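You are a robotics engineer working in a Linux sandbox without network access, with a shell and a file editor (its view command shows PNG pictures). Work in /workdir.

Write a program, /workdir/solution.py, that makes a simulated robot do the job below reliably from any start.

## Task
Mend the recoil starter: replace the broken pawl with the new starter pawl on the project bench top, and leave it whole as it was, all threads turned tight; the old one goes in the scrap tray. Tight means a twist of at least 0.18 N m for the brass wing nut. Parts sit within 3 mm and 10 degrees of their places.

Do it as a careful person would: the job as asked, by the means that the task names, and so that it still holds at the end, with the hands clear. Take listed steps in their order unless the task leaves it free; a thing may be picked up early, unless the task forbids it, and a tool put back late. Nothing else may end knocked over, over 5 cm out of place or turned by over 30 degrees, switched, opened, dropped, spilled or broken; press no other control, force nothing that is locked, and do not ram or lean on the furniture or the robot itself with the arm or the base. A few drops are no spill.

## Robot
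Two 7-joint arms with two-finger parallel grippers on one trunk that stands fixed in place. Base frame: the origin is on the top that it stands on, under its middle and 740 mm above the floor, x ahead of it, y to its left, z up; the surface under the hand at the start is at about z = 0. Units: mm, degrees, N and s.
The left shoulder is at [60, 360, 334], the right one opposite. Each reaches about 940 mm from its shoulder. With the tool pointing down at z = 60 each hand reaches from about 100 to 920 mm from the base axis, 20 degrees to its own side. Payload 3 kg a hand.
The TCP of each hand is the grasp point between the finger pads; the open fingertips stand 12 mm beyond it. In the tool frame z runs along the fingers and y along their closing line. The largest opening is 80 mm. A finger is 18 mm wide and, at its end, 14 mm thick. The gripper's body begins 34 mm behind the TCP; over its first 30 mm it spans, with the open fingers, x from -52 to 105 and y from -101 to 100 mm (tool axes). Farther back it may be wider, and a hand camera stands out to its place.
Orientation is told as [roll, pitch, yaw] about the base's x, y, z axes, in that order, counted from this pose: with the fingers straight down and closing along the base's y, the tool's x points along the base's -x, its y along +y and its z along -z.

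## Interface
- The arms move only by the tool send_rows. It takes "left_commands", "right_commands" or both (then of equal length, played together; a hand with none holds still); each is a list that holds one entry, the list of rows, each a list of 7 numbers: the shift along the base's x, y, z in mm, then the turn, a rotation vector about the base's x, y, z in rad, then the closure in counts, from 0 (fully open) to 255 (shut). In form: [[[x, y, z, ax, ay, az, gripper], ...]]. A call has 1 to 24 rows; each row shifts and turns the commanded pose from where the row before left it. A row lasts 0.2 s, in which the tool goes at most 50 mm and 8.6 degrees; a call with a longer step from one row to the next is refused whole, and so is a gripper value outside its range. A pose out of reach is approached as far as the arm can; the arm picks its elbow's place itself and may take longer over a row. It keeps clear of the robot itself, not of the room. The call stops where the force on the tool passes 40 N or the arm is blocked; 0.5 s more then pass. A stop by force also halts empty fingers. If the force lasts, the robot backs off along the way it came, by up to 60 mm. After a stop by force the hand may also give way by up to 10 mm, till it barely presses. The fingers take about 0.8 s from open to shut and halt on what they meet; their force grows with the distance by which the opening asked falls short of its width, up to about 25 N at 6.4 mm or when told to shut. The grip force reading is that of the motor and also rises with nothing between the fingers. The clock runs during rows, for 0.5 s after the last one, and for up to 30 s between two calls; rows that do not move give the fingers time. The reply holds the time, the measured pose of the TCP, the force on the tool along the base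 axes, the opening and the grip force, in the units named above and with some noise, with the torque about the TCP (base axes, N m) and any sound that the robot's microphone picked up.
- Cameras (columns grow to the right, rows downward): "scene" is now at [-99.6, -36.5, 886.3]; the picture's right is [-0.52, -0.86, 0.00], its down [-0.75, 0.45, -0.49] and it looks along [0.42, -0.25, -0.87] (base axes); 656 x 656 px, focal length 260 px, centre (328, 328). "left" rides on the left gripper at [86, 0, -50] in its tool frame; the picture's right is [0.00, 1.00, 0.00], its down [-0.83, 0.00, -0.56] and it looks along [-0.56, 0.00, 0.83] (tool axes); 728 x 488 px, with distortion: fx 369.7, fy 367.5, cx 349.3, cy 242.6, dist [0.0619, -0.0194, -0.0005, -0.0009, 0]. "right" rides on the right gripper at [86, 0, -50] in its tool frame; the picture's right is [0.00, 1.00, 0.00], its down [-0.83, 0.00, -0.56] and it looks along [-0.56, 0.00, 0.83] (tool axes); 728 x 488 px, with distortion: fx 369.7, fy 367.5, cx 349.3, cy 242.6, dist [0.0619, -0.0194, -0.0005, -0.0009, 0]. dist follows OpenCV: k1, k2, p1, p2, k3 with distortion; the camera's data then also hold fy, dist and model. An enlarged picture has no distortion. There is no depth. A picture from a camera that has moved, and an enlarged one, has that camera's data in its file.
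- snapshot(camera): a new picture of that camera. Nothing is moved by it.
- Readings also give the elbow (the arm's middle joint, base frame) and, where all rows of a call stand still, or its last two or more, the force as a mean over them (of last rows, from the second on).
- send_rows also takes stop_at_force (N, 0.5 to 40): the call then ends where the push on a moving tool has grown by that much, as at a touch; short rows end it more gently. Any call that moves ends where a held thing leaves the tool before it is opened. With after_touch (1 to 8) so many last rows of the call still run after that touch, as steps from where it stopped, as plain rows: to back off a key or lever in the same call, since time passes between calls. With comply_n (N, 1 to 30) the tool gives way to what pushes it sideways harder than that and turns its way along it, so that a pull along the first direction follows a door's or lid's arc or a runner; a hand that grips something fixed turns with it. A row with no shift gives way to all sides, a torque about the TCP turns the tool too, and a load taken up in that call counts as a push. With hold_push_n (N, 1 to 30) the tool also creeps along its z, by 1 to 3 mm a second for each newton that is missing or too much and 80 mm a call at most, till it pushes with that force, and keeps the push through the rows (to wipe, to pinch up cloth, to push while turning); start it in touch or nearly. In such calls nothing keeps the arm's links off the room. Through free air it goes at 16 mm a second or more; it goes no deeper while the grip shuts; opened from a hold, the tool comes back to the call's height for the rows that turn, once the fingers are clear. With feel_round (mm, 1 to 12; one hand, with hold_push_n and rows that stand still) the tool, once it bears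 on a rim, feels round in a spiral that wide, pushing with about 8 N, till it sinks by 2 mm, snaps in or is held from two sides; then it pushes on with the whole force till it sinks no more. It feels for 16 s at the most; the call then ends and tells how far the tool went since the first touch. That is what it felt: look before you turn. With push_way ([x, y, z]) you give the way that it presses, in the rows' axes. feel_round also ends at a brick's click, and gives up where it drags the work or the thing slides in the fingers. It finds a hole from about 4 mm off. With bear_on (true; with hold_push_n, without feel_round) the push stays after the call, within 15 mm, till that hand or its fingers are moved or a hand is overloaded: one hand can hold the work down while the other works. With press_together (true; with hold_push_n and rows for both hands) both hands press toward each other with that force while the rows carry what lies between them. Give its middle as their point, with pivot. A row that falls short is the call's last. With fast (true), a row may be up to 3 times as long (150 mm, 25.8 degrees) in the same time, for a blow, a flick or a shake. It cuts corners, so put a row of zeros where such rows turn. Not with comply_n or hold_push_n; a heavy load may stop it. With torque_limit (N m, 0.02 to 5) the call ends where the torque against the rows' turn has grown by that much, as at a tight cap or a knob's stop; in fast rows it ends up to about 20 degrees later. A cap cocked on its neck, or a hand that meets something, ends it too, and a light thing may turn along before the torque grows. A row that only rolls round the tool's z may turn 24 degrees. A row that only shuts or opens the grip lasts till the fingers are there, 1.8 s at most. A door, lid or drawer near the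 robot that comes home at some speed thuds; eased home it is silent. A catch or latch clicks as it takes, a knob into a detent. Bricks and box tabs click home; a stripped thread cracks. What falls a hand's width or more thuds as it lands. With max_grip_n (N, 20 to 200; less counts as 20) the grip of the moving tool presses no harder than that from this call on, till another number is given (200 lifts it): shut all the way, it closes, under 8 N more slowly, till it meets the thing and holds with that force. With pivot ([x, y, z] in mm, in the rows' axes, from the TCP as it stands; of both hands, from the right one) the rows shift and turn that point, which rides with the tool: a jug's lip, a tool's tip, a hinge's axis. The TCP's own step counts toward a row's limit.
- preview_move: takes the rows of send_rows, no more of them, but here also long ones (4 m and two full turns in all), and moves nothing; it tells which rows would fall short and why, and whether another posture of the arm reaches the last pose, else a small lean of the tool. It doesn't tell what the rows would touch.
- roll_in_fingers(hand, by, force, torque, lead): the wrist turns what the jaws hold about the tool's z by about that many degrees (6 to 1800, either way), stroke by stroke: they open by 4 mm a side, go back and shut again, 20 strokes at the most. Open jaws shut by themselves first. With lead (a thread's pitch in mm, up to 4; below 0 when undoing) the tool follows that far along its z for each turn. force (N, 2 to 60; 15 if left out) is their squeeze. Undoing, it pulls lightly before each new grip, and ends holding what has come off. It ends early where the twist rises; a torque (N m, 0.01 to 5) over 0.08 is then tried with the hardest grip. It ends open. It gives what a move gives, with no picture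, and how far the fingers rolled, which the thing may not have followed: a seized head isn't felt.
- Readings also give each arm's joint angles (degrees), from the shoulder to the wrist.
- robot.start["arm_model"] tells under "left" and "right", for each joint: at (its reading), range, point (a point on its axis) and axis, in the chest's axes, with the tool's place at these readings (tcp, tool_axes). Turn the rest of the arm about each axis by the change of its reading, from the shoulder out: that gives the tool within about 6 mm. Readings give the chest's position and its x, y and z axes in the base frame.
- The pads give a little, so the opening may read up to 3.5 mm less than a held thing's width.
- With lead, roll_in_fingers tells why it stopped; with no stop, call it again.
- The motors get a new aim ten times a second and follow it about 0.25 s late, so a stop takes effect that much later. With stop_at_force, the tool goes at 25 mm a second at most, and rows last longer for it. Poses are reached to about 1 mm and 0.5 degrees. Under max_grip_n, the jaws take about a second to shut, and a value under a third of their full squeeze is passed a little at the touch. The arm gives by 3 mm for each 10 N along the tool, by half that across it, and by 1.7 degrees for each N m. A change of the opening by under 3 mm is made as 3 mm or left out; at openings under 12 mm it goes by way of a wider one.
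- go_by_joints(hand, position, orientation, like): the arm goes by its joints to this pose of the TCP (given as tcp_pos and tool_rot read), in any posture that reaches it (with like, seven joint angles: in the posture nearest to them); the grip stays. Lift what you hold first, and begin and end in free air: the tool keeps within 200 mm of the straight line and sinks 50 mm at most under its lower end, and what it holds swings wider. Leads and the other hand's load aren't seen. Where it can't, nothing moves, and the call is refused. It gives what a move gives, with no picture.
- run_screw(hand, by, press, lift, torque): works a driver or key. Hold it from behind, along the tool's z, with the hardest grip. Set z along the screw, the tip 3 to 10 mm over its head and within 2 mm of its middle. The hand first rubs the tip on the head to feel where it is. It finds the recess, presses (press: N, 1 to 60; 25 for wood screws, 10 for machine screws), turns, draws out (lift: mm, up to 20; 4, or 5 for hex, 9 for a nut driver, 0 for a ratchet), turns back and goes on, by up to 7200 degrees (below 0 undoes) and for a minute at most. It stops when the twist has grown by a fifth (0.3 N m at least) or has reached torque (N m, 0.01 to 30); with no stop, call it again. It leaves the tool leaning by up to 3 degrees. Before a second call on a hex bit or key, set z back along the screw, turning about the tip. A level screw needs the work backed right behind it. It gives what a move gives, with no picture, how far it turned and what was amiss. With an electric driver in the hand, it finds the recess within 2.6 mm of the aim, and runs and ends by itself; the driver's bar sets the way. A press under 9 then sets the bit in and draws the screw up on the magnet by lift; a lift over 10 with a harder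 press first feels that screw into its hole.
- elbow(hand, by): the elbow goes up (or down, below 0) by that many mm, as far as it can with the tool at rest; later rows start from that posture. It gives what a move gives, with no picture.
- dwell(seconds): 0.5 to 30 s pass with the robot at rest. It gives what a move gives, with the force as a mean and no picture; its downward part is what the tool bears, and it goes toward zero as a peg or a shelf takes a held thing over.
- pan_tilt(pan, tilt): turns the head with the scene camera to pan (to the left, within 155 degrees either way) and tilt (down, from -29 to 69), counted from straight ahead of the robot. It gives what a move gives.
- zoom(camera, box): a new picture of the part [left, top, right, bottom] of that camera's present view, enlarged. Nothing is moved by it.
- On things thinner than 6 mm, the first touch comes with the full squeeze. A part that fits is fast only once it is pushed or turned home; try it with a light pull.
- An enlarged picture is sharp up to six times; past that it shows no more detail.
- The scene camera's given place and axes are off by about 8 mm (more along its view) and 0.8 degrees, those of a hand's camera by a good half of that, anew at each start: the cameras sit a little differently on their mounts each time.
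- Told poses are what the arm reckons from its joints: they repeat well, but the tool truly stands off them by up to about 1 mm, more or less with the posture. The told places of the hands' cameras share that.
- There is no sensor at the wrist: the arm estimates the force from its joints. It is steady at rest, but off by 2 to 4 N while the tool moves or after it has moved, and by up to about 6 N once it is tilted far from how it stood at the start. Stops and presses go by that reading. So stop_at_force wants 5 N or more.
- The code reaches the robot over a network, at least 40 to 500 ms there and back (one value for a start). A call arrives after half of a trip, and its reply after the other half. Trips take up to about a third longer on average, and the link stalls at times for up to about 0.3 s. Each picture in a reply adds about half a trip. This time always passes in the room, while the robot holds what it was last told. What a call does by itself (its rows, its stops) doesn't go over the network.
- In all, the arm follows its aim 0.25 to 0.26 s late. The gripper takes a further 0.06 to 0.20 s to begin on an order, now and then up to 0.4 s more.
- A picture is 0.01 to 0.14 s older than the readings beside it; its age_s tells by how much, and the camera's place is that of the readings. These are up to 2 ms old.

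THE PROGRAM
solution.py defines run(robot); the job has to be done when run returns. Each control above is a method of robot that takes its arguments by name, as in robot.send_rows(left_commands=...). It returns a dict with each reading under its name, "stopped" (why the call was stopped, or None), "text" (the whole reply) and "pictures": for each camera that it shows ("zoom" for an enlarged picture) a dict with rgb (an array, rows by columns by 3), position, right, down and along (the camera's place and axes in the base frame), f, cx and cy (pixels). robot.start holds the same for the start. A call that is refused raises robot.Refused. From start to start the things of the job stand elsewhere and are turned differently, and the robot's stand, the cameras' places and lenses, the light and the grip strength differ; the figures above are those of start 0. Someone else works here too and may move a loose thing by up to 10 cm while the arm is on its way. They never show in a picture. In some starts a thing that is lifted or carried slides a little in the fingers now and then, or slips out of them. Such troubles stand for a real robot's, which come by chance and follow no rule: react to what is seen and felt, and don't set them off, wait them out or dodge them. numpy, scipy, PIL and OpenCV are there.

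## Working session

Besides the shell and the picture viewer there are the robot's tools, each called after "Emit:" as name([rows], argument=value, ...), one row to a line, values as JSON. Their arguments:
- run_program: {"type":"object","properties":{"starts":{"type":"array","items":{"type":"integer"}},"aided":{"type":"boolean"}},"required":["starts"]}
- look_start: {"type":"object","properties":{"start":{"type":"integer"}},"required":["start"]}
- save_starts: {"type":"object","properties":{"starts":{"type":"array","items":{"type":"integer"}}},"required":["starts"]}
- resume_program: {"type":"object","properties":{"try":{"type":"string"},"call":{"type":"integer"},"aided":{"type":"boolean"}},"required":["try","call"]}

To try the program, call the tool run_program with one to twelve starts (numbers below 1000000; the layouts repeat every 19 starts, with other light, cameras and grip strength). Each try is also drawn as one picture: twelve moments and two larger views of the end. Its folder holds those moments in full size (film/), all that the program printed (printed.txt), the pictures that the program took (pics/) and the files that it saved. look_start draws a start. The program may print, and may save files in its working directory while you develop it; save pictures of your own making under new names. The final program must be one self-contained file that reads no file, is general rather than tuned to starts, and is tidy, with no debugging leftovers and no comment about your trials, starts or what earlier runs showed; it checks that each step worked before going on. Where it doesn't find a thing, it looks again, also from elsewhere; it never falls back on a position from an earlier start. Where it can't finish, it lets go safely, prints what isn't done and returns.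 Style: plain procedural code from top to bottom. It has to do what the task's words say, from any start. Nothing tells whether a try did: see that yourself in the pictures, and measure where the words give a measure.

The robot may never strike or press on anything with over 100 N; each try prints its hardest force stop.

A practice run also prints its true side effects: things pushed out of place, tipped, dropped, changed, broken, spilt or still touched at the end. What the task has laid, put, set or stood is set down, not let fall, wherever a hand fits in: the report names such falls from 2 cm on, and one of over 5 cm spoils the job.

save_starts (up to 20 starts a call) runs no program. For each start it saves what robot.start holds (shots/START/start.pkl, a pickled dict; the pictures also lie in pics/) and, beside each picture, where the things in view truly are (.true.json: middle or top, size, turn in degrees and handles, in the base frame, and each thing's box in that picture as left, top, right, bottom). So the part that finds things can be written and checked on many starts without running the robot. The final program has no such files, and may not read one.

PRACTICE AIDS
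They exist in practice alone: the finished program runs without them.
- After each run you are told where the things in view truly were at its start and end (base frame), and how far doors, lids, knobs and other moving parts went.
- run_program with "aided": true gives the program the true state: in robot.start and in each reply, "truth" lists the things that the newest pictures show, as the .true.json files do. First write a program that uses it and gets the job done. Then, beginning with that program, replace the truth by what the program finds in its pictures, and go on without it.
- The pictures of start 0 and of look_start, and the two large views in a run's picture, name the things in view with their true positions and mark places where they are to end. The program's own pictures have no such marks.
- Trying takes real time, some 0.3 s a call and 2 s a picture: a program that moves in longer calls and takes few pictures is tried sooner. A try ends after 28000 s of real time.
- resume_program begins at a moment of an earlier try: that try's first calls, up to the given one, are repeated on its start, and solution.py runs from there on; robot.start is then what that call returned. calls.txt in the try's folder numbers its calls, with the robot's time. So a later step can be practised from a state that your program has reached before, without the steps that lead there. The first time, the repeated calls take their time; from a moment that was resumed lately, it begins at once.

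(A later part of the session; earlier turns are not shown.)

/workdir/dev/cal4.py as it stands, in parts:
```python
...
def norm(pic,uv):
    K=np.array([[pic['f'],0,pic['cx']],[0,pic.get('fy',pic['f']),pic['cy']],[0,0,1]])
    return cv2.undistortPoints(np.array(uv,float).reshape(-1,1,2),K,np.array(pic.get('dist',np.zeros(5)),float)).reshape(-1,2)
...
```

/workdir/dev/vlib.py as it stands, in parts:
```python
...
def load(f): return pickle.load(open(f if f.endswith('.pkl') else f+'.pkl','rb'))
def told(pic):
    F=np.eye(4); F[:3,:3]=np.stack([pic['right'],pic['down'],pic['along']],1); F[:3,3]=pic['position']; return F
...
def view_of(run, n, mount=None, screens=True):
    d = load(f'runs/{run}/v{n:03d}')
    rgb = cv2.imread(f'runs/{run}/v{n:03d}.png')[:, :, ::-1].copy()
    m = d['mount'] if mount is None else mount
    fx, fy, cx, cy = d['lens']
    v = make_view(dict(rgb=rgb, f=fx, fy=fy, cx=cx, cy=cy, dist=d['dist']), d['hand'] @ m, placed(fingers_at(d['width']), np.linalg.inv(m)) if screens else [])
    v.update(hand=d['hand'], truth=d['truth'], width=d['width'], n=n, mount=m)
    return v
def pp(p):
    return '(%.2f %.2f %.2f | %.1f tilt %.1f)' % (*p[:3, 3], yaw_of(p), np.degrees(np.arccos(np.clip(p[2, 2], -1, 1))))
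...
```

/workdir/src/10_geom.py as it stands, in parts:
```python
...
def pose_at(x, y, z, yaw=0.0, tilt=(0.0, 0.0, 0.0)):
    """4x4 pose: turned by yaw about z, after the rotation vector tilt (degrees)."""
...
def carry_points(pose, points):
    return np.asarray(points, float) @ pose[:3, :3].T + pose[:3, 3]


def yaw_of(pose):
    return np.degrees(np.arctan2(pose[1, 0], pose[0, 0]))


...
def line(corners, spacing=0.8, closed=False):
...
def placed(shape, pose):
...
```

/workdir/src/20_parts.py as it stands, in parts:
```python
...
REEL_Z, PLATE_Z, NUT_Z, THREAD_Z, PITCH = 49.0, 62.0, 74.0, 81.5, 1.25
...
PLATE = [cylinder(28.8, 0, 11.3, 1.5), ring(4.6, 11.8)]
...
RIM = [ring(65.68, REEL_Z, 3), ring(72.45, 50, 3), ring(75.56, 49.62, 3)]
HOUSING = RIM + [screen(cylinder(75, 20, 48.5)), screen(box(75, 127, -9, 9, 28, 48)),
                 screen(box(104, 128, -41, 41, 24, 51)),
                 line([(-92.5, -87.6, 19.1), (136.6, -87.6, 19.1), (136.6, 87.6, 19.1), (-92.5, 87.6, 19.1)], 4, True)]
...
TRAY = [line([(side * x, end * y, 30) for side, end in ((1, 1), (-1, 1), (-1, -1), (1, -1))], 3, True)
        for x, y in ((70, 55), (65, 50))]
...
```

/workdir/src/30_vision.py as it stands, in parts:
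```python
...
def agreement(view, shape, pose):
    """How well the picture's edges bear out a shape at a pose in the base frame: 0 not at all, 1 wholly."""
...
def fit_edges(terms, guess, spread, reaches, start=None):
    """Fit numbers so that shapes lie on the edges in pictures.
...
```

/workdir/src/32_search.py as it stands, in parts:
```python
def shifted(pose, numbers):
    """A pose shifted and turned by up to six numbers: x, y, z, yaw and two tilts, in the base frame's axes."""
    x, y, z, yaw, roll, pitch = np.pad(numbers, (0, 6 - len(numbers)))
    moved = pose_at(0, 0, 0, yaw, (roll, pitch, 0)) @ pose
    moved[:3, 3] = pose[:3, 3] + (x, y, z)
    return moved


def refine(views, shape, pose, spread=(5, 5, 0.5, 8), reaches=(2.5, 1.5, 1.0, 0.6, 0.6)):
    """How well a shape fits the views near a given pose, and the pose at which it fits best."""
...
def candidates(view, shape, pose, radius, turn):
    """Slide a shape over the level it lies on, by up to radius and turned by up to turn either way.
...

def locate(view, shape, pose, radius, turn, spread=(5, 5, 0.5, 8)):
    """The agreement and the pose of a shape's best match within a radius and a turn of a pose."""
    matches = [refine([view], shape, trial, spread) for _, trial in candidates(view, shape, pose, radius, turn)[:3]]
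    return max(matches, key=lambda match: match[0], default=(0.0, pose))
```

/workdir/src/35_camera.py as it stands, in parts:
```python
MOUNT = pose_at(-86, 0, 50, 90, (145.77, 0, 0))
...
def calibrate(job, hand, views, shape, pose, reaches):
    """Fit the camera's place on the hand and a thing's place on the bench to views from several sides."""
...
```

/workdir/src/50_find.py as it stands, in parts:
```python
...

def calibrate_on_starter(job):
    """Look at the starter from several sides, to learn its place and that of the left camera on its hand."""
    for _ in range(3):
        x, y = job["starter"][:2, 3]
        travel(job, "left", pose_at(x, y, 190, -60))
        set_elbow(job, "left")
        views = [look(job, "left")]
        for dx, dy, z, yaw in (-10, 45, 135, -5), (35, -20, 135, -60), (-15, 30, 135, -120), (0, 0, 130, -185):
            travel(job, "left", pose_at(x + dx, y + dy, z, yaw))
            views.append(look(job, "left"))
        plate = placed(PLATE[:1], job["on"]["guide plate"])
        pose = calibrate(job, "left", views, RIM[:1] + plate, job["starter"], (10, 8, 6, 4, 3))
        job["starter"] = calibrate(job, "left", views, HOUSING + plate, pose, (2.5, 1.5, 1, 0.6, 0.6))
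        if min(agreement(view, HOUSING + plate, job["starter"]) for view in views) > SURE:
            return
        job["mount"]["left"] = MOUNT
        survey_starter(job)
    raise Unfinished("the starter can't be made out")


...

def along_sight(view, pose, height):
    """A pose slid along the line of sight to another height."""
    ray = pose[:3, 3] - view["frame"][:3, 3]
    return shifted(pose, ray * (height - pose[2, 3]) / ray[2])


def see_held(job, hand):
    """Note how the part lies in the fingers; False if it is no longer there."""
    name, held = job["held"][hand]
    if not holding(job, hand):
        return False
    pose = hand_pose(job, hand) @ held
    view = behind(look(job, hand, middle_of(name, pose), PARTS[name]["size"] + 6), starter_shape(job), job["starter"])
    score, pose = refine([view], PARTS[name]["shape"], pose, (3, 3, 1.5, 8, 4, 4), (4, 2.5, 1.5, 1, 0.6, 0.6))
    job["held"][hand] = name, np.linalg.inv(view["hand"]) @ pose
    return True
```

View /tmp/m.png

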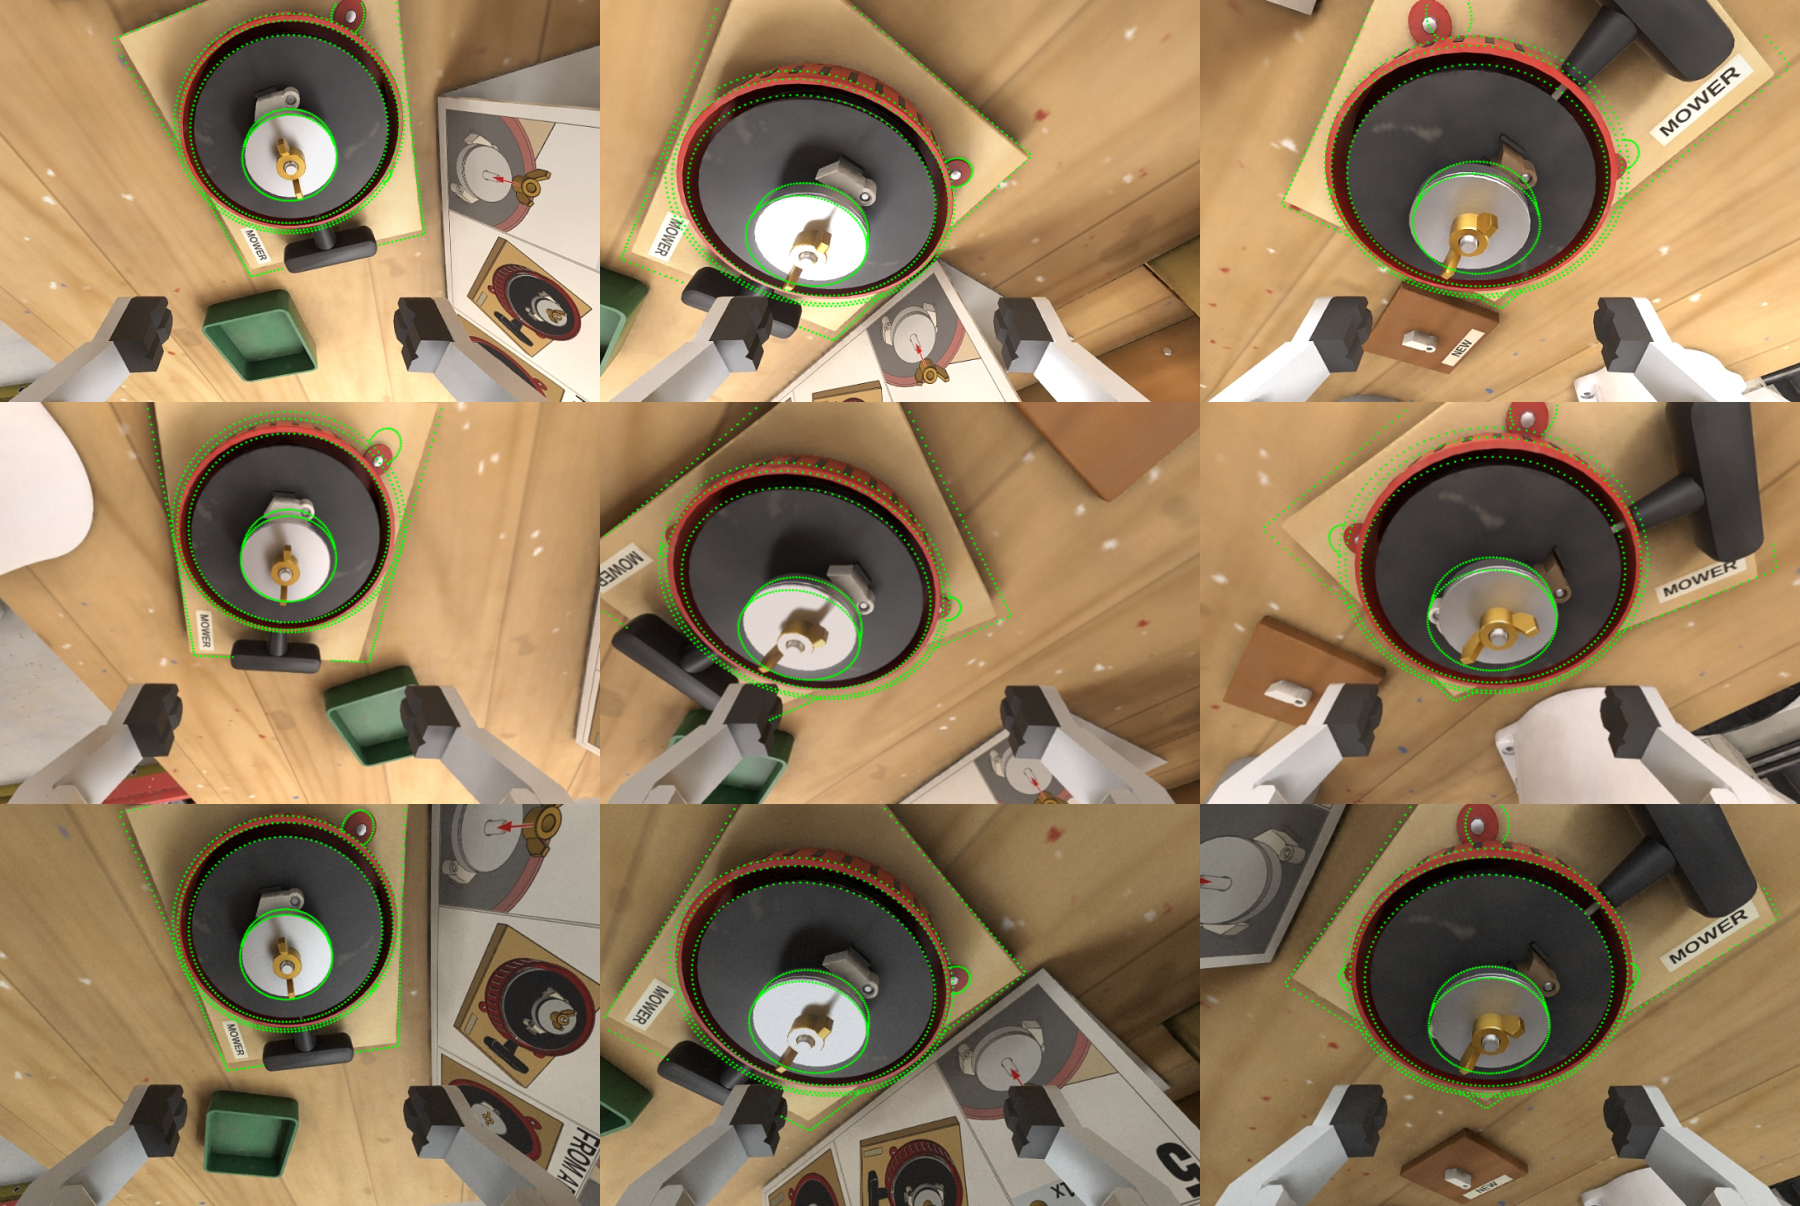

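```bash
cd /workdir && cat > dev/q2.py <<'E'
exec(open('/workdir/dev/vlib.py').read())
import json
for run in sorted(glob.glob('runs/020_start*'))+['runs/018_start0','runs/018_start1']:
    r=run[5:]
    d=load(f'{run}/v001')
    fs=sorted(glob.glob(run+'/pics/*left.json'))
    for f in fs:
        j=json.load(open(f)); F=told(j); M=np.linalg.inv(d['hand'])@F
        if np.linalg.norm(M[:3,3])<115 and abs(M[0,3]+86)<12:
            D=np.linalg.inv(MOUNT)@M
            last=sorted(glob.glob(run+'/v0*.pkl'))[12]; m=load(last)['mount']; E=np.linalg.inv(MOUNT)@m
            print(r,f[-14:],D[:3,3],Rotation.from_matrix(D[:3,:3]).as_rotvec(degrees=True),np.array(d['lens']),d['dist'],'| fit',E[:3,3],Rotation.from_matrix(E[:3,:3]).as_rotvec(degrees=True)); break
E
python dev/q2.py; grep -B12 -A25 'held thing left' runs/020_*/log.txt | cut -c18-260
```

```text
020_start19 /006_left.json [-0.39  0.03  0.32] [-0.03  0.08 -0.03] [369.7 367.5 349.3 242.6] [ 0.06 -0.02 -0.   -0.    0.  ] | fit [-4.1  -0.74  5.01] [-0.29  0.28 -0.67]
020_start22 /006_left.json [0.46 0.25 0.41] [-0.02 -0.03 -0.11] [369.7 367.5 349.3 242.6] [ 0.06 -0.02 -0.   -0.    0.  ] | fit [ 1.82 -3.47 -2.62] [0.06 0.25 0.19]
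020_start23 /006_left.json [ 0.14 -0.55 -0.8 ] [-0.08 -0.04 -0.1 ] [369.7 367.5 349.3 242.6] [ 0.06 -0.02 -0.   -0.    0.  ] | fit [ 0.  0. -0.] [ 0. -0. -0.]
020_start29 /006_left.json [0.84 0.11 0.5 ] [-0.03  0.    0.  ] [369.7 367.5 349.3 242.6] [ 0.06 -0.02 -0.   -0.    0.  ] | fit [ 0.  0. -0.] [ 0. -0. -0.]
020_start30 /006_left.json [0.21 0.52 4.88] [ 0.02  0.09 -0.01] [369.7 367.5 349.3 242.6] [ 0.06 -0.02 -0.   -0.    0.  ] | fit [ 0.  0. -0.] [ 0. -0. -0.]
020_start33 /006_left.json [-0.06 -0.74 -0.63] [-0.01  0.01  0.11] [369.7 367.5 349.3 242.6] [ 0.06 -0.02 -0.   -0.    0.  ] | fit [ 0.28  4.72 -2.49] [-0.26 -0.19  0.22]
020_start34 /006_left.json [ 0.19 -0.07  0.01] [ 0.07  0.02 -0.06] [369.7 367.5 349.3 242.6] [ 0.06 -0.02 -0.   -0.    0.  ] | fit [-4.29  1.24  7.44] [ 0.42 -0.1   0.09]
020_start35 /006_left.json [0.11 0.55 0.56] [ 0.14  0.05 -0.13] [369.7 367.5 349.3 242.6] [ 0.06 -0.02 -0.   -0.    0.  ] | fit [-4.41  1.79  5.19] [ 0.34  0.18 -0.25]
018_start0 /005_left.json [-0.45  0.77  0.1 ] [-0.05  0.02 -0.03] [369.7 367.5 349.3 242.6] [ 0.06 -0.02 -0.   -0.    0.  ] | fit [ 1.53 -1.52  3.27] [-0.57 -0.08 -0.49]
018_start1 /005_left.json [-0.45 -0.05 -0.4 ] [ 0.03  0.06 -0.08] [369.7 367.5 349.3 242.6] [ 0.06 -0.02 -0.   -0.    0.  ] | fit [ 2.97  1.87 -7.97] [0.42 0.14 0.22]
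log.txt-    > close_on left wing nut (289.8 -100.8 0.7|-59.5 t0.5) (290.0 -100.8 16.2|-59.5 t0.0)
log.txt-      send#160 l 2 t 338.3 [290.0, -101.0, 28.4] [-0.2, -0.1, -59.7] F [-0.9, 0.3, 0.9] Tz 0.08 w 48.0 q3 -1.1 el [157.0, 158.1, 572.1] 
log.txt-        send#161 l 10 t 341.0 [290.3, -101.2, 16.1] [-0.1, -0.1, -59.7] F [-0.1, -1.3, 1.2] Tz 0.08 w 48.0 q3 -0.9 el [161.1, 151.2, 564.0] 
log.txt-      < lower left 16.19 = -0.09 
log.txt-      send#162 l 1 t 342.5 [290.4, -101.2, 16.2] [-0.1, -0.1, -59.7] F [-0.1, -1.3, 1.2] Tz 0.08 w 17.2 q3 -1.0 el [161.1, 151.2, 564.0] 
log.txt-    < close_on  = True 
log.txt-    send#163 l 2 t 343.7 [290.5, -101.0, 31.6] [-0.1, -0.1, -59.7] F [-0.6, -1.3, -1.4] Tz -0.07 w 17.2 q3 -1.0 el [156.0, 159.9, 572.8] 
log.txt-          TRUTH brass wing nut [290.0, -101.0, 25.0] -60.0 0
log.txt-    > see_held left
log.txt-      look v38 left (290.5 -101.0 31.6|-59.7 t0.1)
log.txt-        refine [v38] NUT (289.9 -100.6 16.1|-59.5 t0.5) -> 0.72 (289.9 -100.1 16.2|-60.0 t1.1)
log.txt-    < see_held  = True (-1.1 -0.0 -15.4|-0.3 t1.0)
log.txt:  send#165 l 14 t 345.5 [288.7, -111.9, 71.2] [-0.2, -0.2, -57.3] F [0.0, -0.4, -0.2] Tz -0.16 w 0.0 q3 -1.5 el [144.0, 178.1, 592.1] !! stopped in row 3 (left hand): the held thing left the tool; the commanded pose is now the measured
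log.txt-        TRUTH brass wing nut [290.0, -100.0, 9.0] -61.0 0
log.txt-  > let_go left
log.txt-    send#166 l 1 t 346.9 [288.8, -112.1, 71.2] [-0.2, -0.1, -57.4] F [0.8, -0.5, 0.9] Tz -0.05 w 48.0 q3 -1.4 el [144.0, 178.1, 592.1] 
log.txt-    send#167 l 3 t 348.5 [288.7, -112.0, 100.8] [-0.2, -0.2, -57.4] F [-0.3, -2.2, -1.6] Tz -0.17 w 48.0 q3 -1.4 el [136.1, 196.0, 606.0] 
log.txt-  > pick_up left wing nut
log.txt-    send#168 l 4 t 350.1 [288.5, -110.4, 106.4] [-0.2, -0.1, -57.4] F [0.6, -0.2, 0.5] Tz -0.11 w 48.0 q3 -1.4 el [134.9, 200.1, 609.0] 
log.txt-    > see_part left wing nut
log.txt-      look v39 left (288.5 -110.4 106.4|-57.4 t0.2)
log.txt-      < locate v39 NUT (288.0 -111.0 55.8|-57.6 t1.2) 12 90.00 = [0.11 (286.1 -98.2 55.7|-48.2 t1.2)] 
log.txt-    < see_part  = False 
log.txt-    > seek left wing nut
log.txt-      send#170 l 6 t 352.6 [274.9, -96.3, 190.6] [0.2, 0.0, -50.3] F [-0.3, -0.4, -1.1] Tz -0.09 w 48.0 q3 -1.9 el [106.1, 261.1, 642.0] 
log.txt-      look v40 left (274.9 -96.3 190.6|-50.3 t0.2)
log.txt-      look v41 left (274.9 -96.3 190.6|-50.3 t0.2)
log.txt-      < locate v41 NUT (333.2 -265.6 0.0|-93.6 t1.2) 6 90.00 = [0.19 (336.0 -271.9 -0.0|-7.0 t1.2)] 
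log.txt-      < locate v41 NUT (327.4 -253.9 12.0|-93.6 t1.2) 6 90.00 = [0.29 (330.0 -258.9 12.0|-95.5 t1.2)] 
log.txt-      look v42 left (274.9 -96.3 190.6|-50.3 t0.2)
log.txt-      < locate v42 NUT (228.5 -251.2 0.0|26.4 t1.2) 6 90.00 = [0.04 (228.7 -258.1 0.0|20.4 t1.2)] 
log.txt-      < locate v42 NUT (228.0 -240.2 12.0|26.4 t1.2) 6 90.00 = [0.13 (227.5 -239.4 12.0|23.8 t1.2)] 
log.txt-      look v43 left (274.9 -96.3 190.6|-50.3 t0.2)
log.txt-      < locate v43 NUT (386.9 -336.3 0.0|-15.6 t1.2) 6 90.00 = [0.14 (385.4 -334.6 -0.0|-8.5 t1.2)] 
log.txt-      < locate v43 NUT (378.3 -321.0 12.0|-15.6 t1.2) 6 90.00 = [0.16 (377.4 -319.5 12.0|-13.3 t1.2)] 
log.txt-      look v44 left (274.9 -96.3 190.6|-50.3 t0.2)
log.txt-      < locate v44 NUT (199.7 -278.7 0.0|-111.6 t1.2) 6 90.00 = [0.11 (195.5 -284.7 -0.0|-85.0 t1.2)] 
log.txt-      < locate v44 NUT (200.6 -266.3 12.0|-111.6 t1.2) 6 90.00 = [0.12 (199.1 -272.9 12.0|-87.7 t1.2)] 
```

```bash
cd /workdir && cat > dev/lay.py <<'E'
import json,glob,numpy as np,cv2
ims=[]
for s in range(19):
    d={}
    for f in glob.glob(f'shots/{s}/pics/*.true.json'):
        j=json.load(open(f))
        for t in (j if isinstance(j,list) else j.get('things',[])):
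            if 'centre' in t and 'size' in t: d[t['name']]=t
    if s==0: print({k:(v['size'],list(v)) for k,v in d.items()})
    im=np.full((480,440,3),255,np.uint8)
    P=lambda x,y:(int((260-y)*0.5),int((900-x)*0.5))
    for x in range(0,901,100): cv2.line(im,P(x,260),P(x,-700),(225,225,225))
    for y in range(-600,201,100): cv2.line(im,P(0,y),P(900,y),(225,225,225) if y else (160,160,160))
    for k,t in d.items():
        a=np.radians(t['yaw']); R=np.array([[np.cos(a),-np.sin(a)],[np.sin(a),np.cos(a)]])
        c=np.array([[1,1],[1,-1],[-1,-1],[-1,1]])*np.array(t['size'][:2])/2@R.T+t['centre'][:2]
        cv2.polylines(im,[np.array([P(*p) for p in c])],True,(200,0,0) if k=='leaflet' else (0,0,0),1,cv2.LINE_AA)
    cv2.circle(im,P(60,-360),40,(0,0,200)); cv2.circle(im,P(400,100),3,(0,0,200),-1)
    cv2.putText(im,str(s),(5,20),0,.7,(0,0,0),2)
    ims.append(im)
ims.append(ims[0]*0)
cv2.imwrite('/tmp/m.png',np.vstack([np.hstack(ims[i:i+5]) for i in range(0,20,5)]))
E
python dev/lay.py
```

```text
{'recoil starter': ([230.0, 176.0, 88.0], ['name', 'centre', 'size', 'yaw', 'tilt', 'foot_top_z']), 'guide plate': ([58.0, 58.0, 12.0], ['name', 'centre', 'size', 'yaw', 'tilt', 'foot_top_z']), 'starter pawl': ([11.0, 31.0, 11.0], ['name', 'centre', 'size', 'yaw', 'tilt', 'foot_top_z']), 'leaflet': ([420.0, 193.0, 265.0], ['name', 'centre', 'size', 'yaw', 'tilt', 'foot_top_z', 'box']), 'scrap tray': ([140.0, 110.0, 30.0], ['name', 'centre', 'size', 'yaw', 'tilt', 'foot_top_z'])}
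```

View /tmp/m.png

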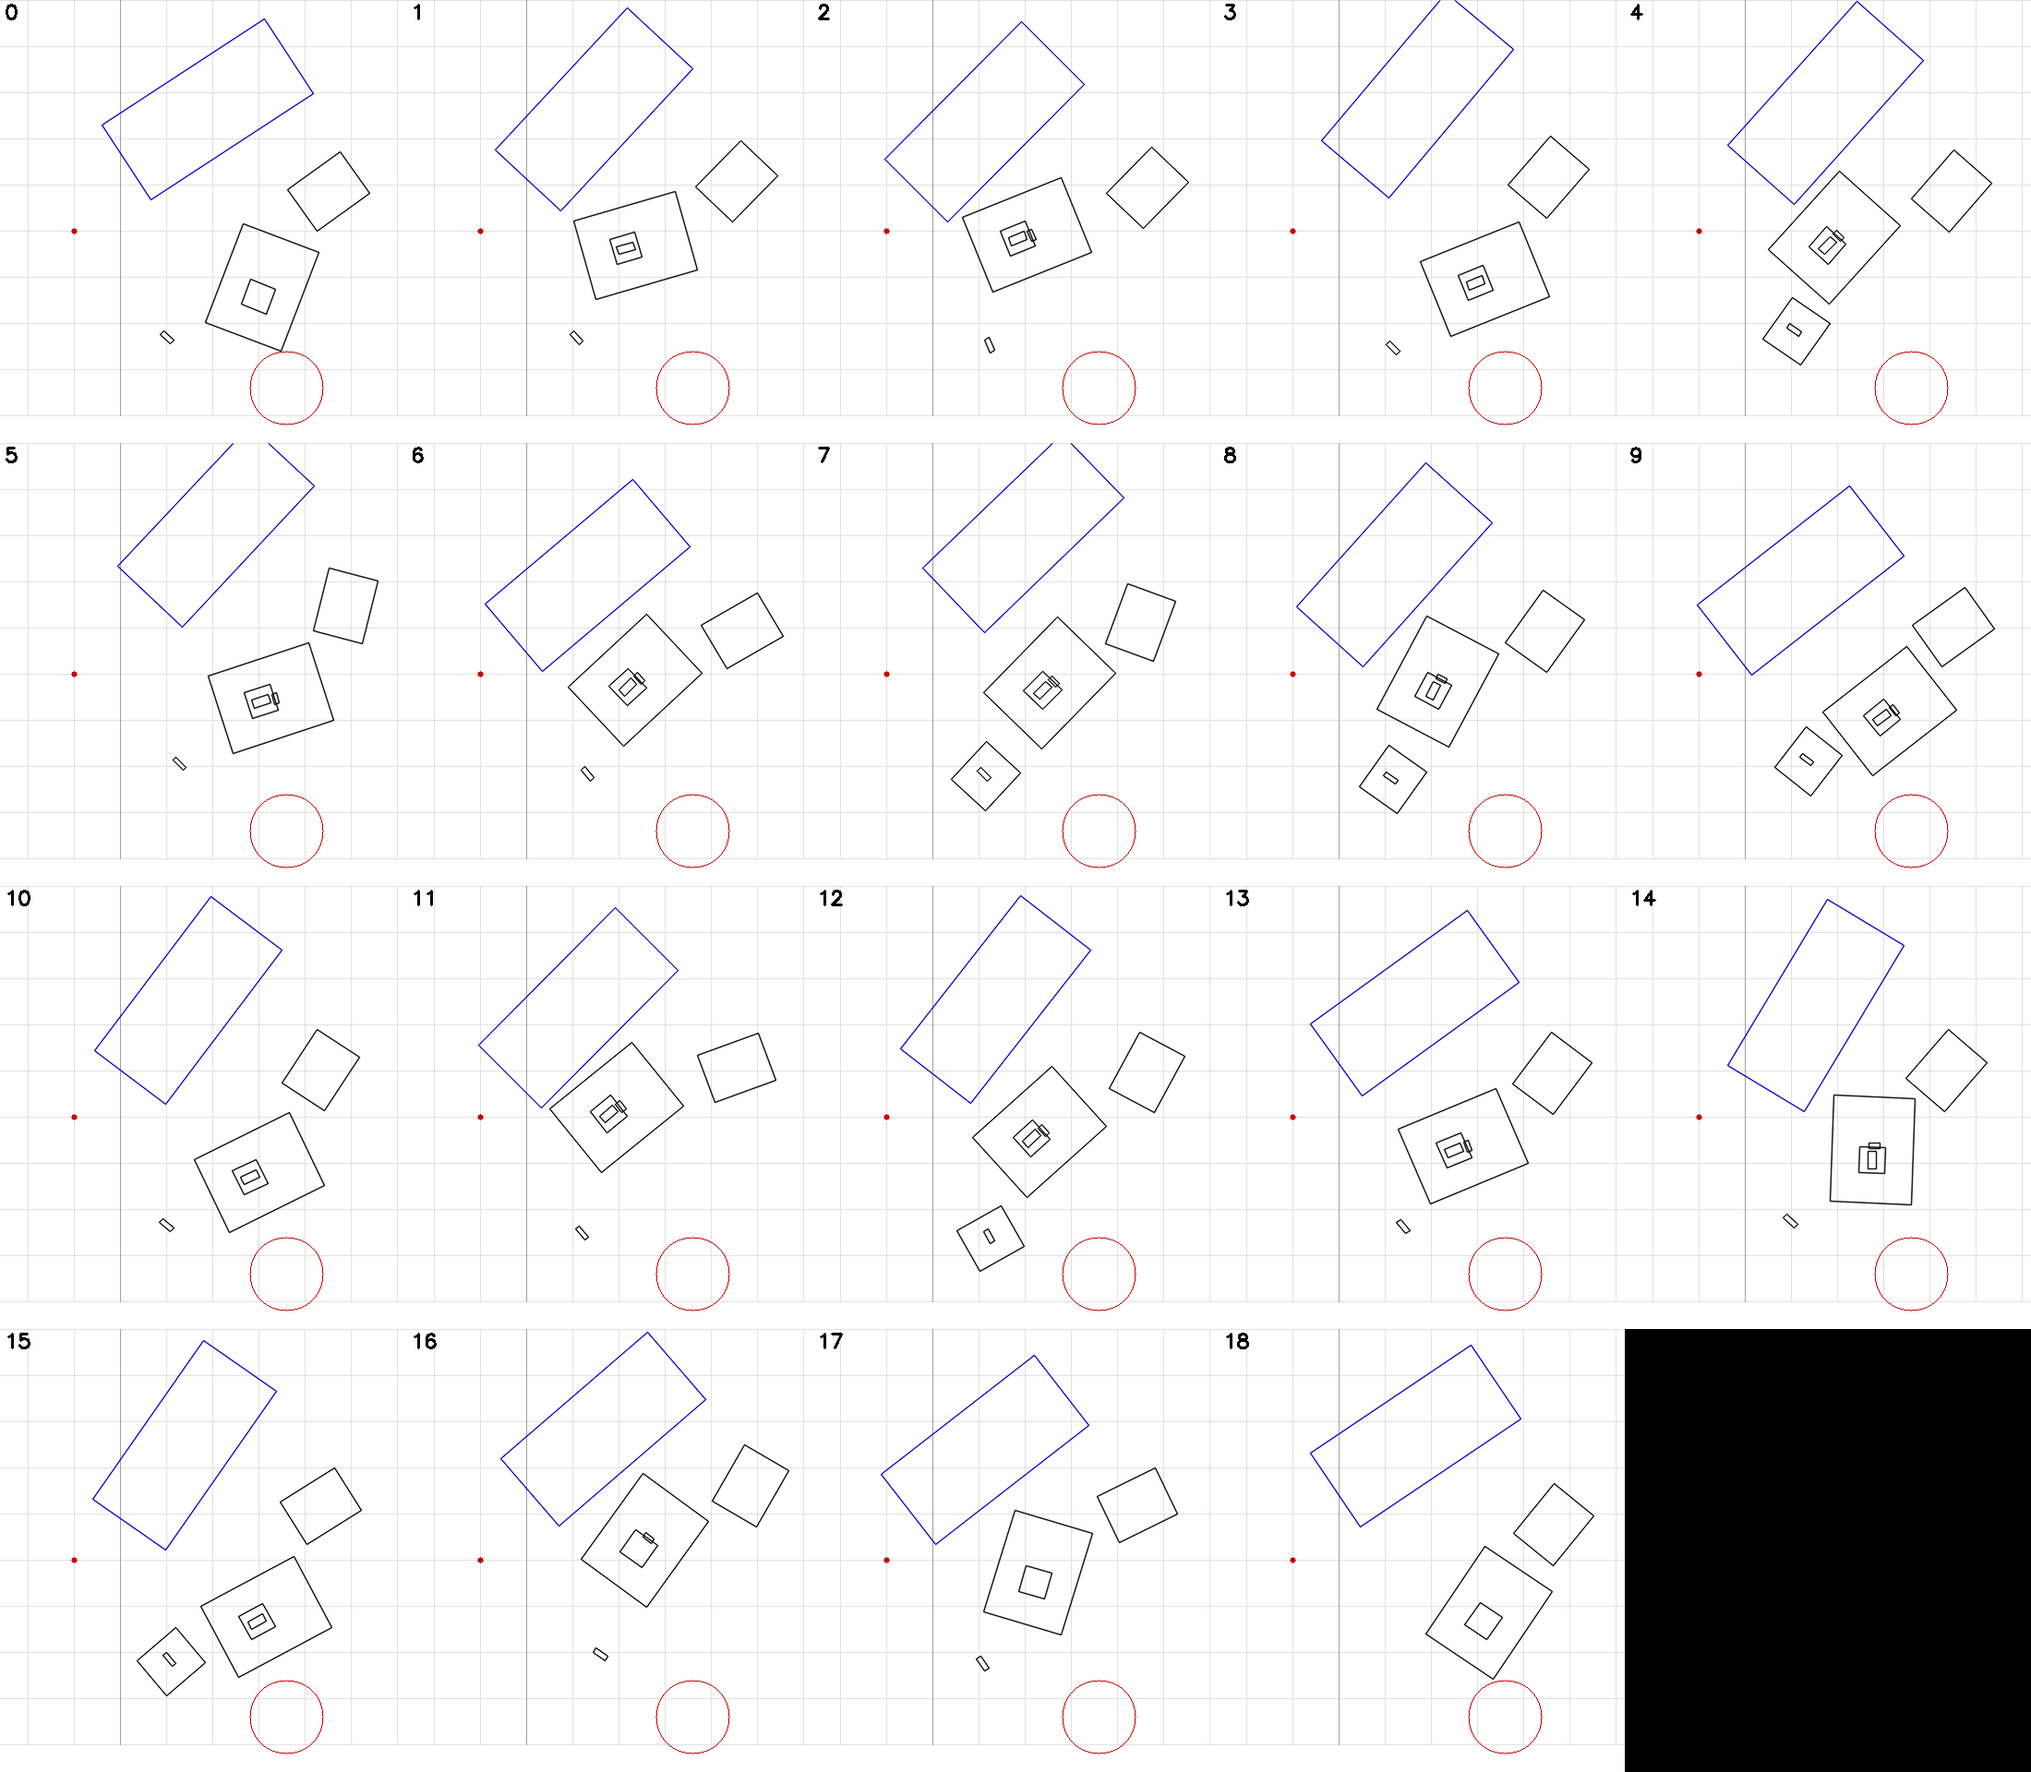

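```bash
cd /workdir && python - <<'E'
s=open('src/35_camera.py').read()
i=s.index('def calibrate')
s=s[:i]+'''def calibrate(job, hand, views, shape, pose):
    """Fit the camera's place on the hand and a thing's place on the bench to views from several sides.
    Returns the poorest agreement among the views, and the thing's pose."""
    rows, places = [], []
    for view in views:
        view["frame"] = view["hand"] @ MOUNT
        score, seen = locate_in_depth(view, shape, pose, 26, 2)
        rows.append(score ** 4 * np.c_[np.eye(3)[:, :2], -view["frame"][:3, :3]])
        places.append(score ** 4 * seen[:3, 3])
    x, y, *offset = np.linalg.lstsq(np.vstack(rows), np.concatenate(places), rcond=None)[0]
    pose = pose_at(x, y, 0, yaw_of(pose))

    def mount(n):
        return MOUNT @ pose_at(*n[:3], 0, n[3:6])

    def terms(n):
        return [(view, shape, np.linalg.inv(view["hand"] @ mount(n)) @ shifted(pose, [n[6], n[7], 0, n[8]]))
                for view in views]

    numbers = fit_edges(terms, [0] * 9, [6, 6, 6, 0.5, 0.5, 0.5, 10, 10, 5], (2, 1.5, 1.5, 1, 1, 0.6, 0.6),
                        offset + [0] * 6)
    job["mount"][hand] = mount(numbers)
    pose = shifted(pose, [numbers[6], numbers[7], 0, numbers[8]])
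    return min(agreement(dict(view, frame=view["hand"] @ mount(numbers)), shape, pose) for view in views), pose
'''
open('src/35_camera.py','w').write(s)
s=open('src/32_search.py').read()
s+='''

def along_sight(view, pose, height):
    """A pose slid along the line of sight to another height."""
    ray = pose[:3, 3] - view["frame"][:3, 3]
    return shifted(pose, ray * (height - pose[2, 3]) / ray[2])


def locate_in_depth(view, shape, pose, radius, turn):
    """Like locate, for a thing on the bench and a camera whose height is only roughly known."""
    trials = [trial for height in range(-18, 19, 3)
              for trial in candidates(view, shape, along_sight(view, pose, height), radius, turn)[:1]]
    trials.sort(key=lambda match: -match[0])
    return best_of([refine([view], shape, trial, (5, 5, 3, 5)) for _, trial in trials[:4]], pose)
'''
s=s.replace('''    matches = [refine([view], shape, trial, spread) for _, trial in candidates(view, shape, pose, radius, turn)[:3]]
    return max(matches, key=lambda match: match[0], default=(0.0, pose))
''','''    trials = candidates(view, shape, pose, radius, turn)[:3]
    return best_of([refine([view], shape, trial, spread) for _, trial in trials], pose)
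''').replace('''def locate(view''','''def best_of(matches, otherwise):
    return max(matches, key=lambda match: match[0], default=(0.0, otherwise))


def locate(view''')
open('src/32_search.py','w').write(s)
s=open('src/50_find.py').read()
i=s.index('def along_sight'); j=s.index('def see_held')
open('src/50_find.py','w').write(s[:i]+s[j:])
E
cat > dev/q1.py <<'E'
exec(open('/workdir/dev/vlib.py').read())
import time,sys
for run in sys.argv[1:]:
    run=run[5:]
    t0=time.time()
    view=view_of(run,1,MOUNT)
    ahead = pose_at(*carry_points(view["hand"], [110, 0, 0])[:2], 0)
    s0, pose = locate(view, RIM, ahead, 240, 0, (8,8,4))
    s1, pose = locate_in_depth(view, RIM, pose, 12, 0)
    s2, pose = locate(view, HOUSING, pose, 4, 180, (8, 8, 4, 5))
    t1=time.time()
    V=[view_of(run,n,MOUNT) for n in range(2,7)]
    job=dict(mount=dict(left=MOUNT))
    plate = placed(PLATE[:1], pose_at(0,0,PLATE_Z))
    s,p = calibrate(job, "left", V, HOUSING + plate, pose_at(*pose[:2,3],0,yaw_of(pose)))
    E=np.linalg.inv(MOUNT)@job['mount']['left']
    print(run,'%.2f %.2f %.2f'%(s0,s1,s2),pp(pose),'%.2f'%s,pp(p),[t['centre'][:2] for t in V[0]['truth'] if t['name']=='guide plate'],E[:3,3],Rotation.from_matrix(E[:3,:3]).as_rotvec(degrees=True),'%.1f %.1f'%(t1-t0,time.time()-t1))
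    R=[n for n in range(7,200) if os.path.exists(f'runs/{run}/v{n:03d}.pkl') and load(f'runs/{run}/v{n:03d}')['side']=='right'][:4]
    if R:
        view=view_of(run,R[0],MOUNT)
        s0, pose = locate(view, TRAY, pose_at(*carry_points(view["hand"], [90, 0, 0])[:2], 0), 170, 90, (8, 8, 4, 5))
        s1, pose = locate_in_depth(view, TRAY, pose, 12, 3)
        V=[view_of(run,n,MOUNT) for n in R[1:]]
        s,p = calibrate(job, "right", V, TRAY, pose_at(*pose[:2,3],0,yaw_of(pose)))
        E=np.linalg.inv(MOUNT)@job['mount']['right']
        print('    tray %.2f %.2f'%(s0,s1),pp(pose),'%.2f'%s,pp(p),[t['centre'][:2] for t in V[0]['truth'] if t['name']=='scrap tray' and 'centre' in t],E[:3,3],Rotation.from_matrix(E[:3,:3]).as_rotvec(degrees=True))
E
python dev/q1.py runs/020_start* runs/018_start*
```

```text
020_start19 0.94 0.94 0.87 (257.63 -294.54 3.04 | -21.1 tilt 0.0) 0.87 (257.19 -299.88 0.00 | -20.4 tilt 0.0) [[257.0, -300.0]] [-4.11 -0.74  5.01] [-0.29  0.28 -0.67] 1.1 3.7
    tray 0.83 0.84 (483.90 -451.97 4.02 | -54.6 tilt 0.0) 0.78 (484.26 -451.88 0.00 | -54.1 tilt 0.0) [[485.0, -452.0]] [ 0.82 -1.45  3.59] [ 0.06 -0.1  -0.67]
020_start22 0.92 0.92 0.89 (285.76 -301.06 0.99 | -67.7 tilt 0.0) 0.85 (286.71 -296.68 0.00 | -67.8 tilt 0.0) [[287.0, -297.0]] [ 1.82 -3.47 -2.62] [0.06 0.24 0.2 ] 1.0 3.5
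    tray 0.73 0.85 (516.88 -445.50 -7.00 | -40.9 tilt 0.0) 0.82 (516.18 -455.06 0.00 | -41.5 tilt 0.0) [[516.0, -455.0]] [-5.69  4.29 -4.76] [-0.36 -0.67  0.04]
020_start23 0.78 0.94 0.91 (368.50 -185.97 -6.10 | -42.1 tilt 0.0) 0.88 (368.53 -178.82 0.00 | -41.7 tilt 0.0) [[368.0, -179.0]] [ 1.03 -1.48 -8.9 ] [ 0.06  0.22 -0.28] 1.0 3.6
020_start29 0.69 0.91 0.85 (270.81 -284.80 -9.82 | -64.6 tilt 0.0) 0.85 (268.59 -282.31 0.00 | -64.1 tilt 0.0) [[269.0, -282.0]] [ -2.28   3.39 -10.86] [ 0.16  0.2  -0.44] 1.0 3.5
020_start30 0.71 0.95 0.92 (409.72 -179.66 -11.39 | -50.5 tilt 0.0) 0.85 (405.20 -177.98 0.00 | -50.7 tilt 0.0) [[406.0, -179.0]] [ -1.9    2.99 -11.69] [-0.16 -0.36 -0.01] 1.0 3.4
020_start33 0.94 0.94 0.87 (305.73 -272.60 -4.89 | -2.1 tilt 0.0) 0.84 (306.07 -276.33 0.00 | -2.6 tilt 0.0) [[306.0, -276.0]] [ 0.28  4.73 -2.49] [-0.25 -0.19  0.22] 0.9 3.3
    tray 0.84 0.84 (498.10 -435.33 -2.10 | -41.1 tilt 0.0) 0.82 (499.46 -437.53 0.00 | -41.7 tilt 0.0) [[500.0, -437.0]] [-1.27  1.02  0.28] [-0.38 -0.27  0.46]
020_start34 0.74 0.88 0.85 (270.44 -291.04 9.04 | -61.9 tilt 0.0) 0.87 (266.24 -297.12 0.00 | -62.0 tilt 0.0) [[266.0, -297.0]] [-4.3   1.24  7.44] [ 0.42 -0.1   0.09] 0.9 3.4
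    tray 0.83 0.83 (513.84 -434.35 2.96 | -57.5 tilt 0.0) 0.83 (515.36 -434.83 0.00 | -57.6 tilt 0.0) [[516.0, -435.0]] [-0.95  1.59  1.7 ] [0.33 0.14 0.04]
020_start35 0.82 0.93 0.89 (426.07 -240.23 5.30 | -35.9 tilt 0.0) 0.85 (424.42 -244.12 0.00 | -35.5 tilt 0.0) [[424.0, -244.0]] [-4.41  1.79  5.19] [ 0.34  0.18 -0.25] 0.9 3.4
    tray 0.84 0.84 (555.42 -485.30 -3.24 | -29.8 tilt 0.0) 0.83 (559.44 -485.48 0.00 | -29.7 tilt 0.0) [[560.0, -486.0]] [ 0.03  4.93 -0.8 ] [ 0.15  0.08 -0.04]
018_start0 0.93 0.93 0.86 (255.09 -297.57 -0.26 | -20.7 tilt 0.0) 0.88 (257.13 -300.14 0.00 | -20.4 tilt 0.0) [[257.0, -300.0]] [ 1.53 -1.52  3.27] [-0.57 -0.08 -0.49] 0.9 3.4
018_start1 0.85 0.96 0.92 (359.82 -221.28 -6.23 | -73.4 tilt 0.0) 0.87 (362.41 -215.88 0.00 | -73.4 tilt 0.0) [[362.0, -216.0]] [ 2.22  1.24 -8.  ] [0.22 0.35 0.2 ] 1.0 3.4
    tray 0.82 0.82 (503.86 -456.79 1.21 | -44.8 tilt 0.0) 0.78 (506.88 -456.05 0.00 | -44.9 tilt 0.0) [[507.0, -456.0]] [2.22 2.21 2.17] [ 0.05 -0.29 -0.04]
```

```bash
cd /workdir && for s in 19 22 33 34 35; do echo == $s; grep -B1 '< see_held' runs/020_start$s/log.txt | grep -v '^--' | paste - - | sed 's/  */ /g; s/refine \[v\([0-9]*\)\] \([A-Z]*\) .*-> \([0-9.]*\) .*see_held/v\1 \2 \3/' | cut -c1-100; done; grep -A45 'held thing left' runs/020_*/log.txt | tail -20 | cut -c18-220
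```

```text
== 19
 v22 NUT 0.73 = True (0.2 0.0 -16.6|-0.1 t0.5)
 v24 PLATE 0.89 = True (1.0 -0.0 -15.5|64.3 t0.6)
 v28 STUMP 0.89 = True (0.4 4.6 -18.9|-0.0 t1.1)
 v30 PAWL 0.89 = True (2.1 0.0 -15.7|-11.6 t1.2)
 v32 PAWL 0.88 = True (2.3 0.1 -15.9|-11.5 t1.2)
 v34 PLATE 0.85 = True (-0.5 0.0 -15.3|88.5 t0.4)
 v36 PLATE 0.87 = True (-0.6 0.1 -15.3|88.5 t0.4)
 v38 NUT 0.72 = True (-1.1 -0.0 -15.4|-0.3 t1.0)
 v51 NUT 0.70 = True (-0.9 -0.0 -15.2|-0.9 t1.3)
 v53 NUT 0.82 = True (-1.2 -0.0 -15.1|-0.1 t0.3)
 v74 STUMP 0.85 = True (-1.9 3.1 -17.5|-0.9 t1.4)
 v75 STUMP 0.85 = True (-2.0 3.0 -17.4|-1.2 t1.5)
== 22
 v23 NUT 0.71 = True (-0.3 -0.3 -14.9|-1.0 t0.7)
 v25 PLATE 0.83 = True (-0.1 -0.3 -15.2|16.9 t0.4)
 v29 STUMP 0.89 = True (0.4 4.3 -18.3|-0.3 t1.5)
 v31 PAWL 0.92 = True (3.5 -0.4 -16.0|-9.6 t0.8)
 v33 PAWL 0.85 = True (4.1 -0.2 -16.3|-8.5 t1.3)
 v35 PLATE 0.83 = True (0.6 -0.5 -14.6|41.4 t0.4)
 v37 PLATE 0.86 = True (0.0 -0.3 -14.6|41.4 t0.6)
 v39 NUT 0.73 = True (-1.1 -0.2 -15.5|-0.6 t0.5)
 v41 NUT 0.80 = True (-1.1 -0.2 -15.4|-0.4 t1.2)
 v62 STUMP 0.87 = True (0.2 4.5 -18.6|0.1 t1.1)
 v63 STUMP 0.87 = True (0.8 4.6 -19.0|0.3 t0.6)
== 33
 v24 NUT 0.45 = True (-1.1 -0.0 -16.4|-179.3 t1.3)
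 v26 PLATE 0.88 = True (1.2 -0.2 -16.3|82.6 t0.8)
 v30 STUMP 0.85 = True (4.7 4.5 -19.2|-12.5 t1.6)
 v32 PAWL 0.91 = True (3.4 -0.2 -15.8|-11.6 t0.6)
 v34 PAWL 0.83 = True (3.0 -0.3 -15.4|-11.8 t0.3)
 v36 PAWL 0.88 = True (2.7 -0.5 -15.0|-12.5 t1.0)
 v38 PLATE 0.87 = True (-1.0 -0.1 -14.8|108.9 t0.6)
 v40 PLATE 0.90 = True (-1.0 -0.0 -14.7|108.9 t0.7)
 v42 NUT 0.75 = True (-0.7 0.0 -15.5|179.8 t1.1)
 v44 NUT 0.52 = True (-1.4 -0.0 -17.1|-179.3 t1.5)
 v65 STUMP 0.85 = True (0.2 -4.6 -19.0|179.3 t1.4)
 v66 STUMP 0.92 = True (0.5 -4.6 -19.2|179.1 t1.4)
== 34
 v23 NUT 0.67 = True (-0.3 -0.0 -16.6|-0.4 t0.9)
 v25 PLATE 0.88 = True (0.5 -0.1 -14.7|22.9 t0.9)
 v29 STUMP 0.85 = True (0.4 4.7 -19.0|-0.9 t1.4)
 v31 PAWL 0.79 = True (2.8 -0.1 -15.8|-10.9 t0.5)
 v33 PAWL 0.78 = True (3.4 -0.0 -16.1|-11.3 t0.4)
 v35 PLATE 0.83 = True (-0.3 -0.0 -14.7|48.8 t0.5)
 v37 PLATE 0.83 = True (-0.5 0.0 -14.6|48.8 t0.4)
 v39 NUT 0.68 = True (-0.3 -0.0 -15.9|-0.5 t0.8)
 v41 NUT 0.71 = True (-0.3 0.0 -15.8|0.2 t0.8)
 v62 STUMP 0.34 = True (-0.3 3.1 -18.6|3.3 t2.5)
 v63 STUMP 0.31 = True (-0.2 2.8 -18.7|4.7 t2.6)
== 35
 v23 NUT 0.65 = True (-0.5 -0.0 -14.7|0.9 t0.8)
 v25 PLATE 0.82 = True (0.1 -0.0 -15.6|49.4 t0.4)
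 v29 STUMP 0.80 = True (0.7 4.6 -18.8|-0.1 t1.2)
 v31 PAWL 0.83 = True (2.1 -0.2 -16.0|-11.7 t0.9)
 v33 PAWL 0.83 = True (1.8 -0.2 -15.8|-11.1 t1.1)
 v35 PLATE 0.79 = True (0.2 -0.2 -15.5|74.1 t0.7)
 v37 PLATE 0.63 = True (1.5 -0.2 -15.7|74.1 t2.3)
 v39 PLATE 0.65 = True (2.0 -0.2 -16.0|74.1 t2.6)
 v41 NUT 0.68 = True (-0.4 -0.1 -15.7|-0.2 t0.8)
 v43 NUT 0.76 = True (-0.6 -0.1 -17.0|-0.6 t0.4)
 v65 STUMP 0.83 = True (-0.9 5.3 -16.5|-2.2 t2.3)
 v66 STUMP 0.86 = True (-1.5 5.4 -15.9|-2.3 t2.0)
log.txt-      send#176 l 12 t 360.6 [298.3, -93.6, 189.7] [-0.1, 0.1, -119.6] F [0.8, -0.4, -0.4] Tz 0.02 w 48.0 q3 2.4 el [114.9, 258.1, 639.1] 
log.txt-      look v45 left (298.3 -93.6 189.7|-119.6 t0.1)
log.txt-      look v46 left (298.3 -93.6 189.7|-119.6 t0.1)
log.txt-      < locate v46 NUT (329.4 -266.8 0.0|-111.6 t1.2) 6 90.00 = [0.19 (329.6 -273.8 0.0|-106.8 t1.2)] 
log.txt-      < locate v46 NUT (329.8 -254.1 12.0|-111.6 t1.2) 6 90.00 = [0.20 (329.5 -260.1 12.0|-107.2 t1.2)] 
log.txt-      look v47 left (298.3 -93.6 189.7|-119.6 t0.1)
log.txt-      < locate v47 NUT (321.6 -315.3 0.0|-87.6 t1.2) 6 90.00 = [0.13 (323.5 -317.2 -0.0|-93.6 t1.2)] 
log.txt-      < locate v47 NUT (322.3 -300.2 12.0|-87.6 t1.2) 6 90.00 = [0.08 (323.1 -296.7 12.0|-93.6 t1.2)] 
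log.txt-      look v48 left (298.3 -93.6 189.7|-119.6 t0.1)
log.txt-      < locate v48 NUT (195.8 -261.5 0.0|-123.6 t1.2) 6 90.00 = [0.10 (199.1 -267.6 0.0|-120.2 t1.2)] 
log.txt-      < locate v48 NUT (202.9 -249.2 12.0|-123.6 t1.2) 6 90.00 = [0.12 (206.5 -254.8 12.0|-119.8 t1.2)] 
log.txt-      look v49 left (298.3 -93.6 189.7|-119.6 t0.1)
log.txt-      < locate v49 NUT (290.1 -96.4 0.0|-63.6 t1.2) 6 90.00 = [0.79 (289.3 -100.4 0.1|-59.6 t1.2)] 
log.txt-      < locate v49 NUT (292.5 -92.5 12.0|-63.6 t1.2) 6 90.00 = [0.71 (291.9 -96.8 11.9|-61.0 t1.2)] 
log.txt-    send#182 l 11 t 368.6 [290.0, -99.9, 50.2] [0.1, 0.2, -59.9] F [0.4, -0.8, 0.1] Tz -0.03 w 48.0 q3 -5.3 el [141.1, 166.1, 584.0] 
log.txt-    > see_part left wing nut
log.txt-      look v50 left (290.0 -99.9 50.2|-59.9 t0.2)
log.txt-      < locate v50 NUT (289.3 -100.4 0.1|-59.6 t1.2) 12 90.00 = [0.82 (290.0 -100.7 0.2|-60.2 t1.2)] 
log.txt-    < see_part  = True 
log.txt-    > close_on left wing nut (290.0 -100.7 0.2|-60.2 t1.2) (290.2 -100.5 15.7|-60.2 t0.0)
```

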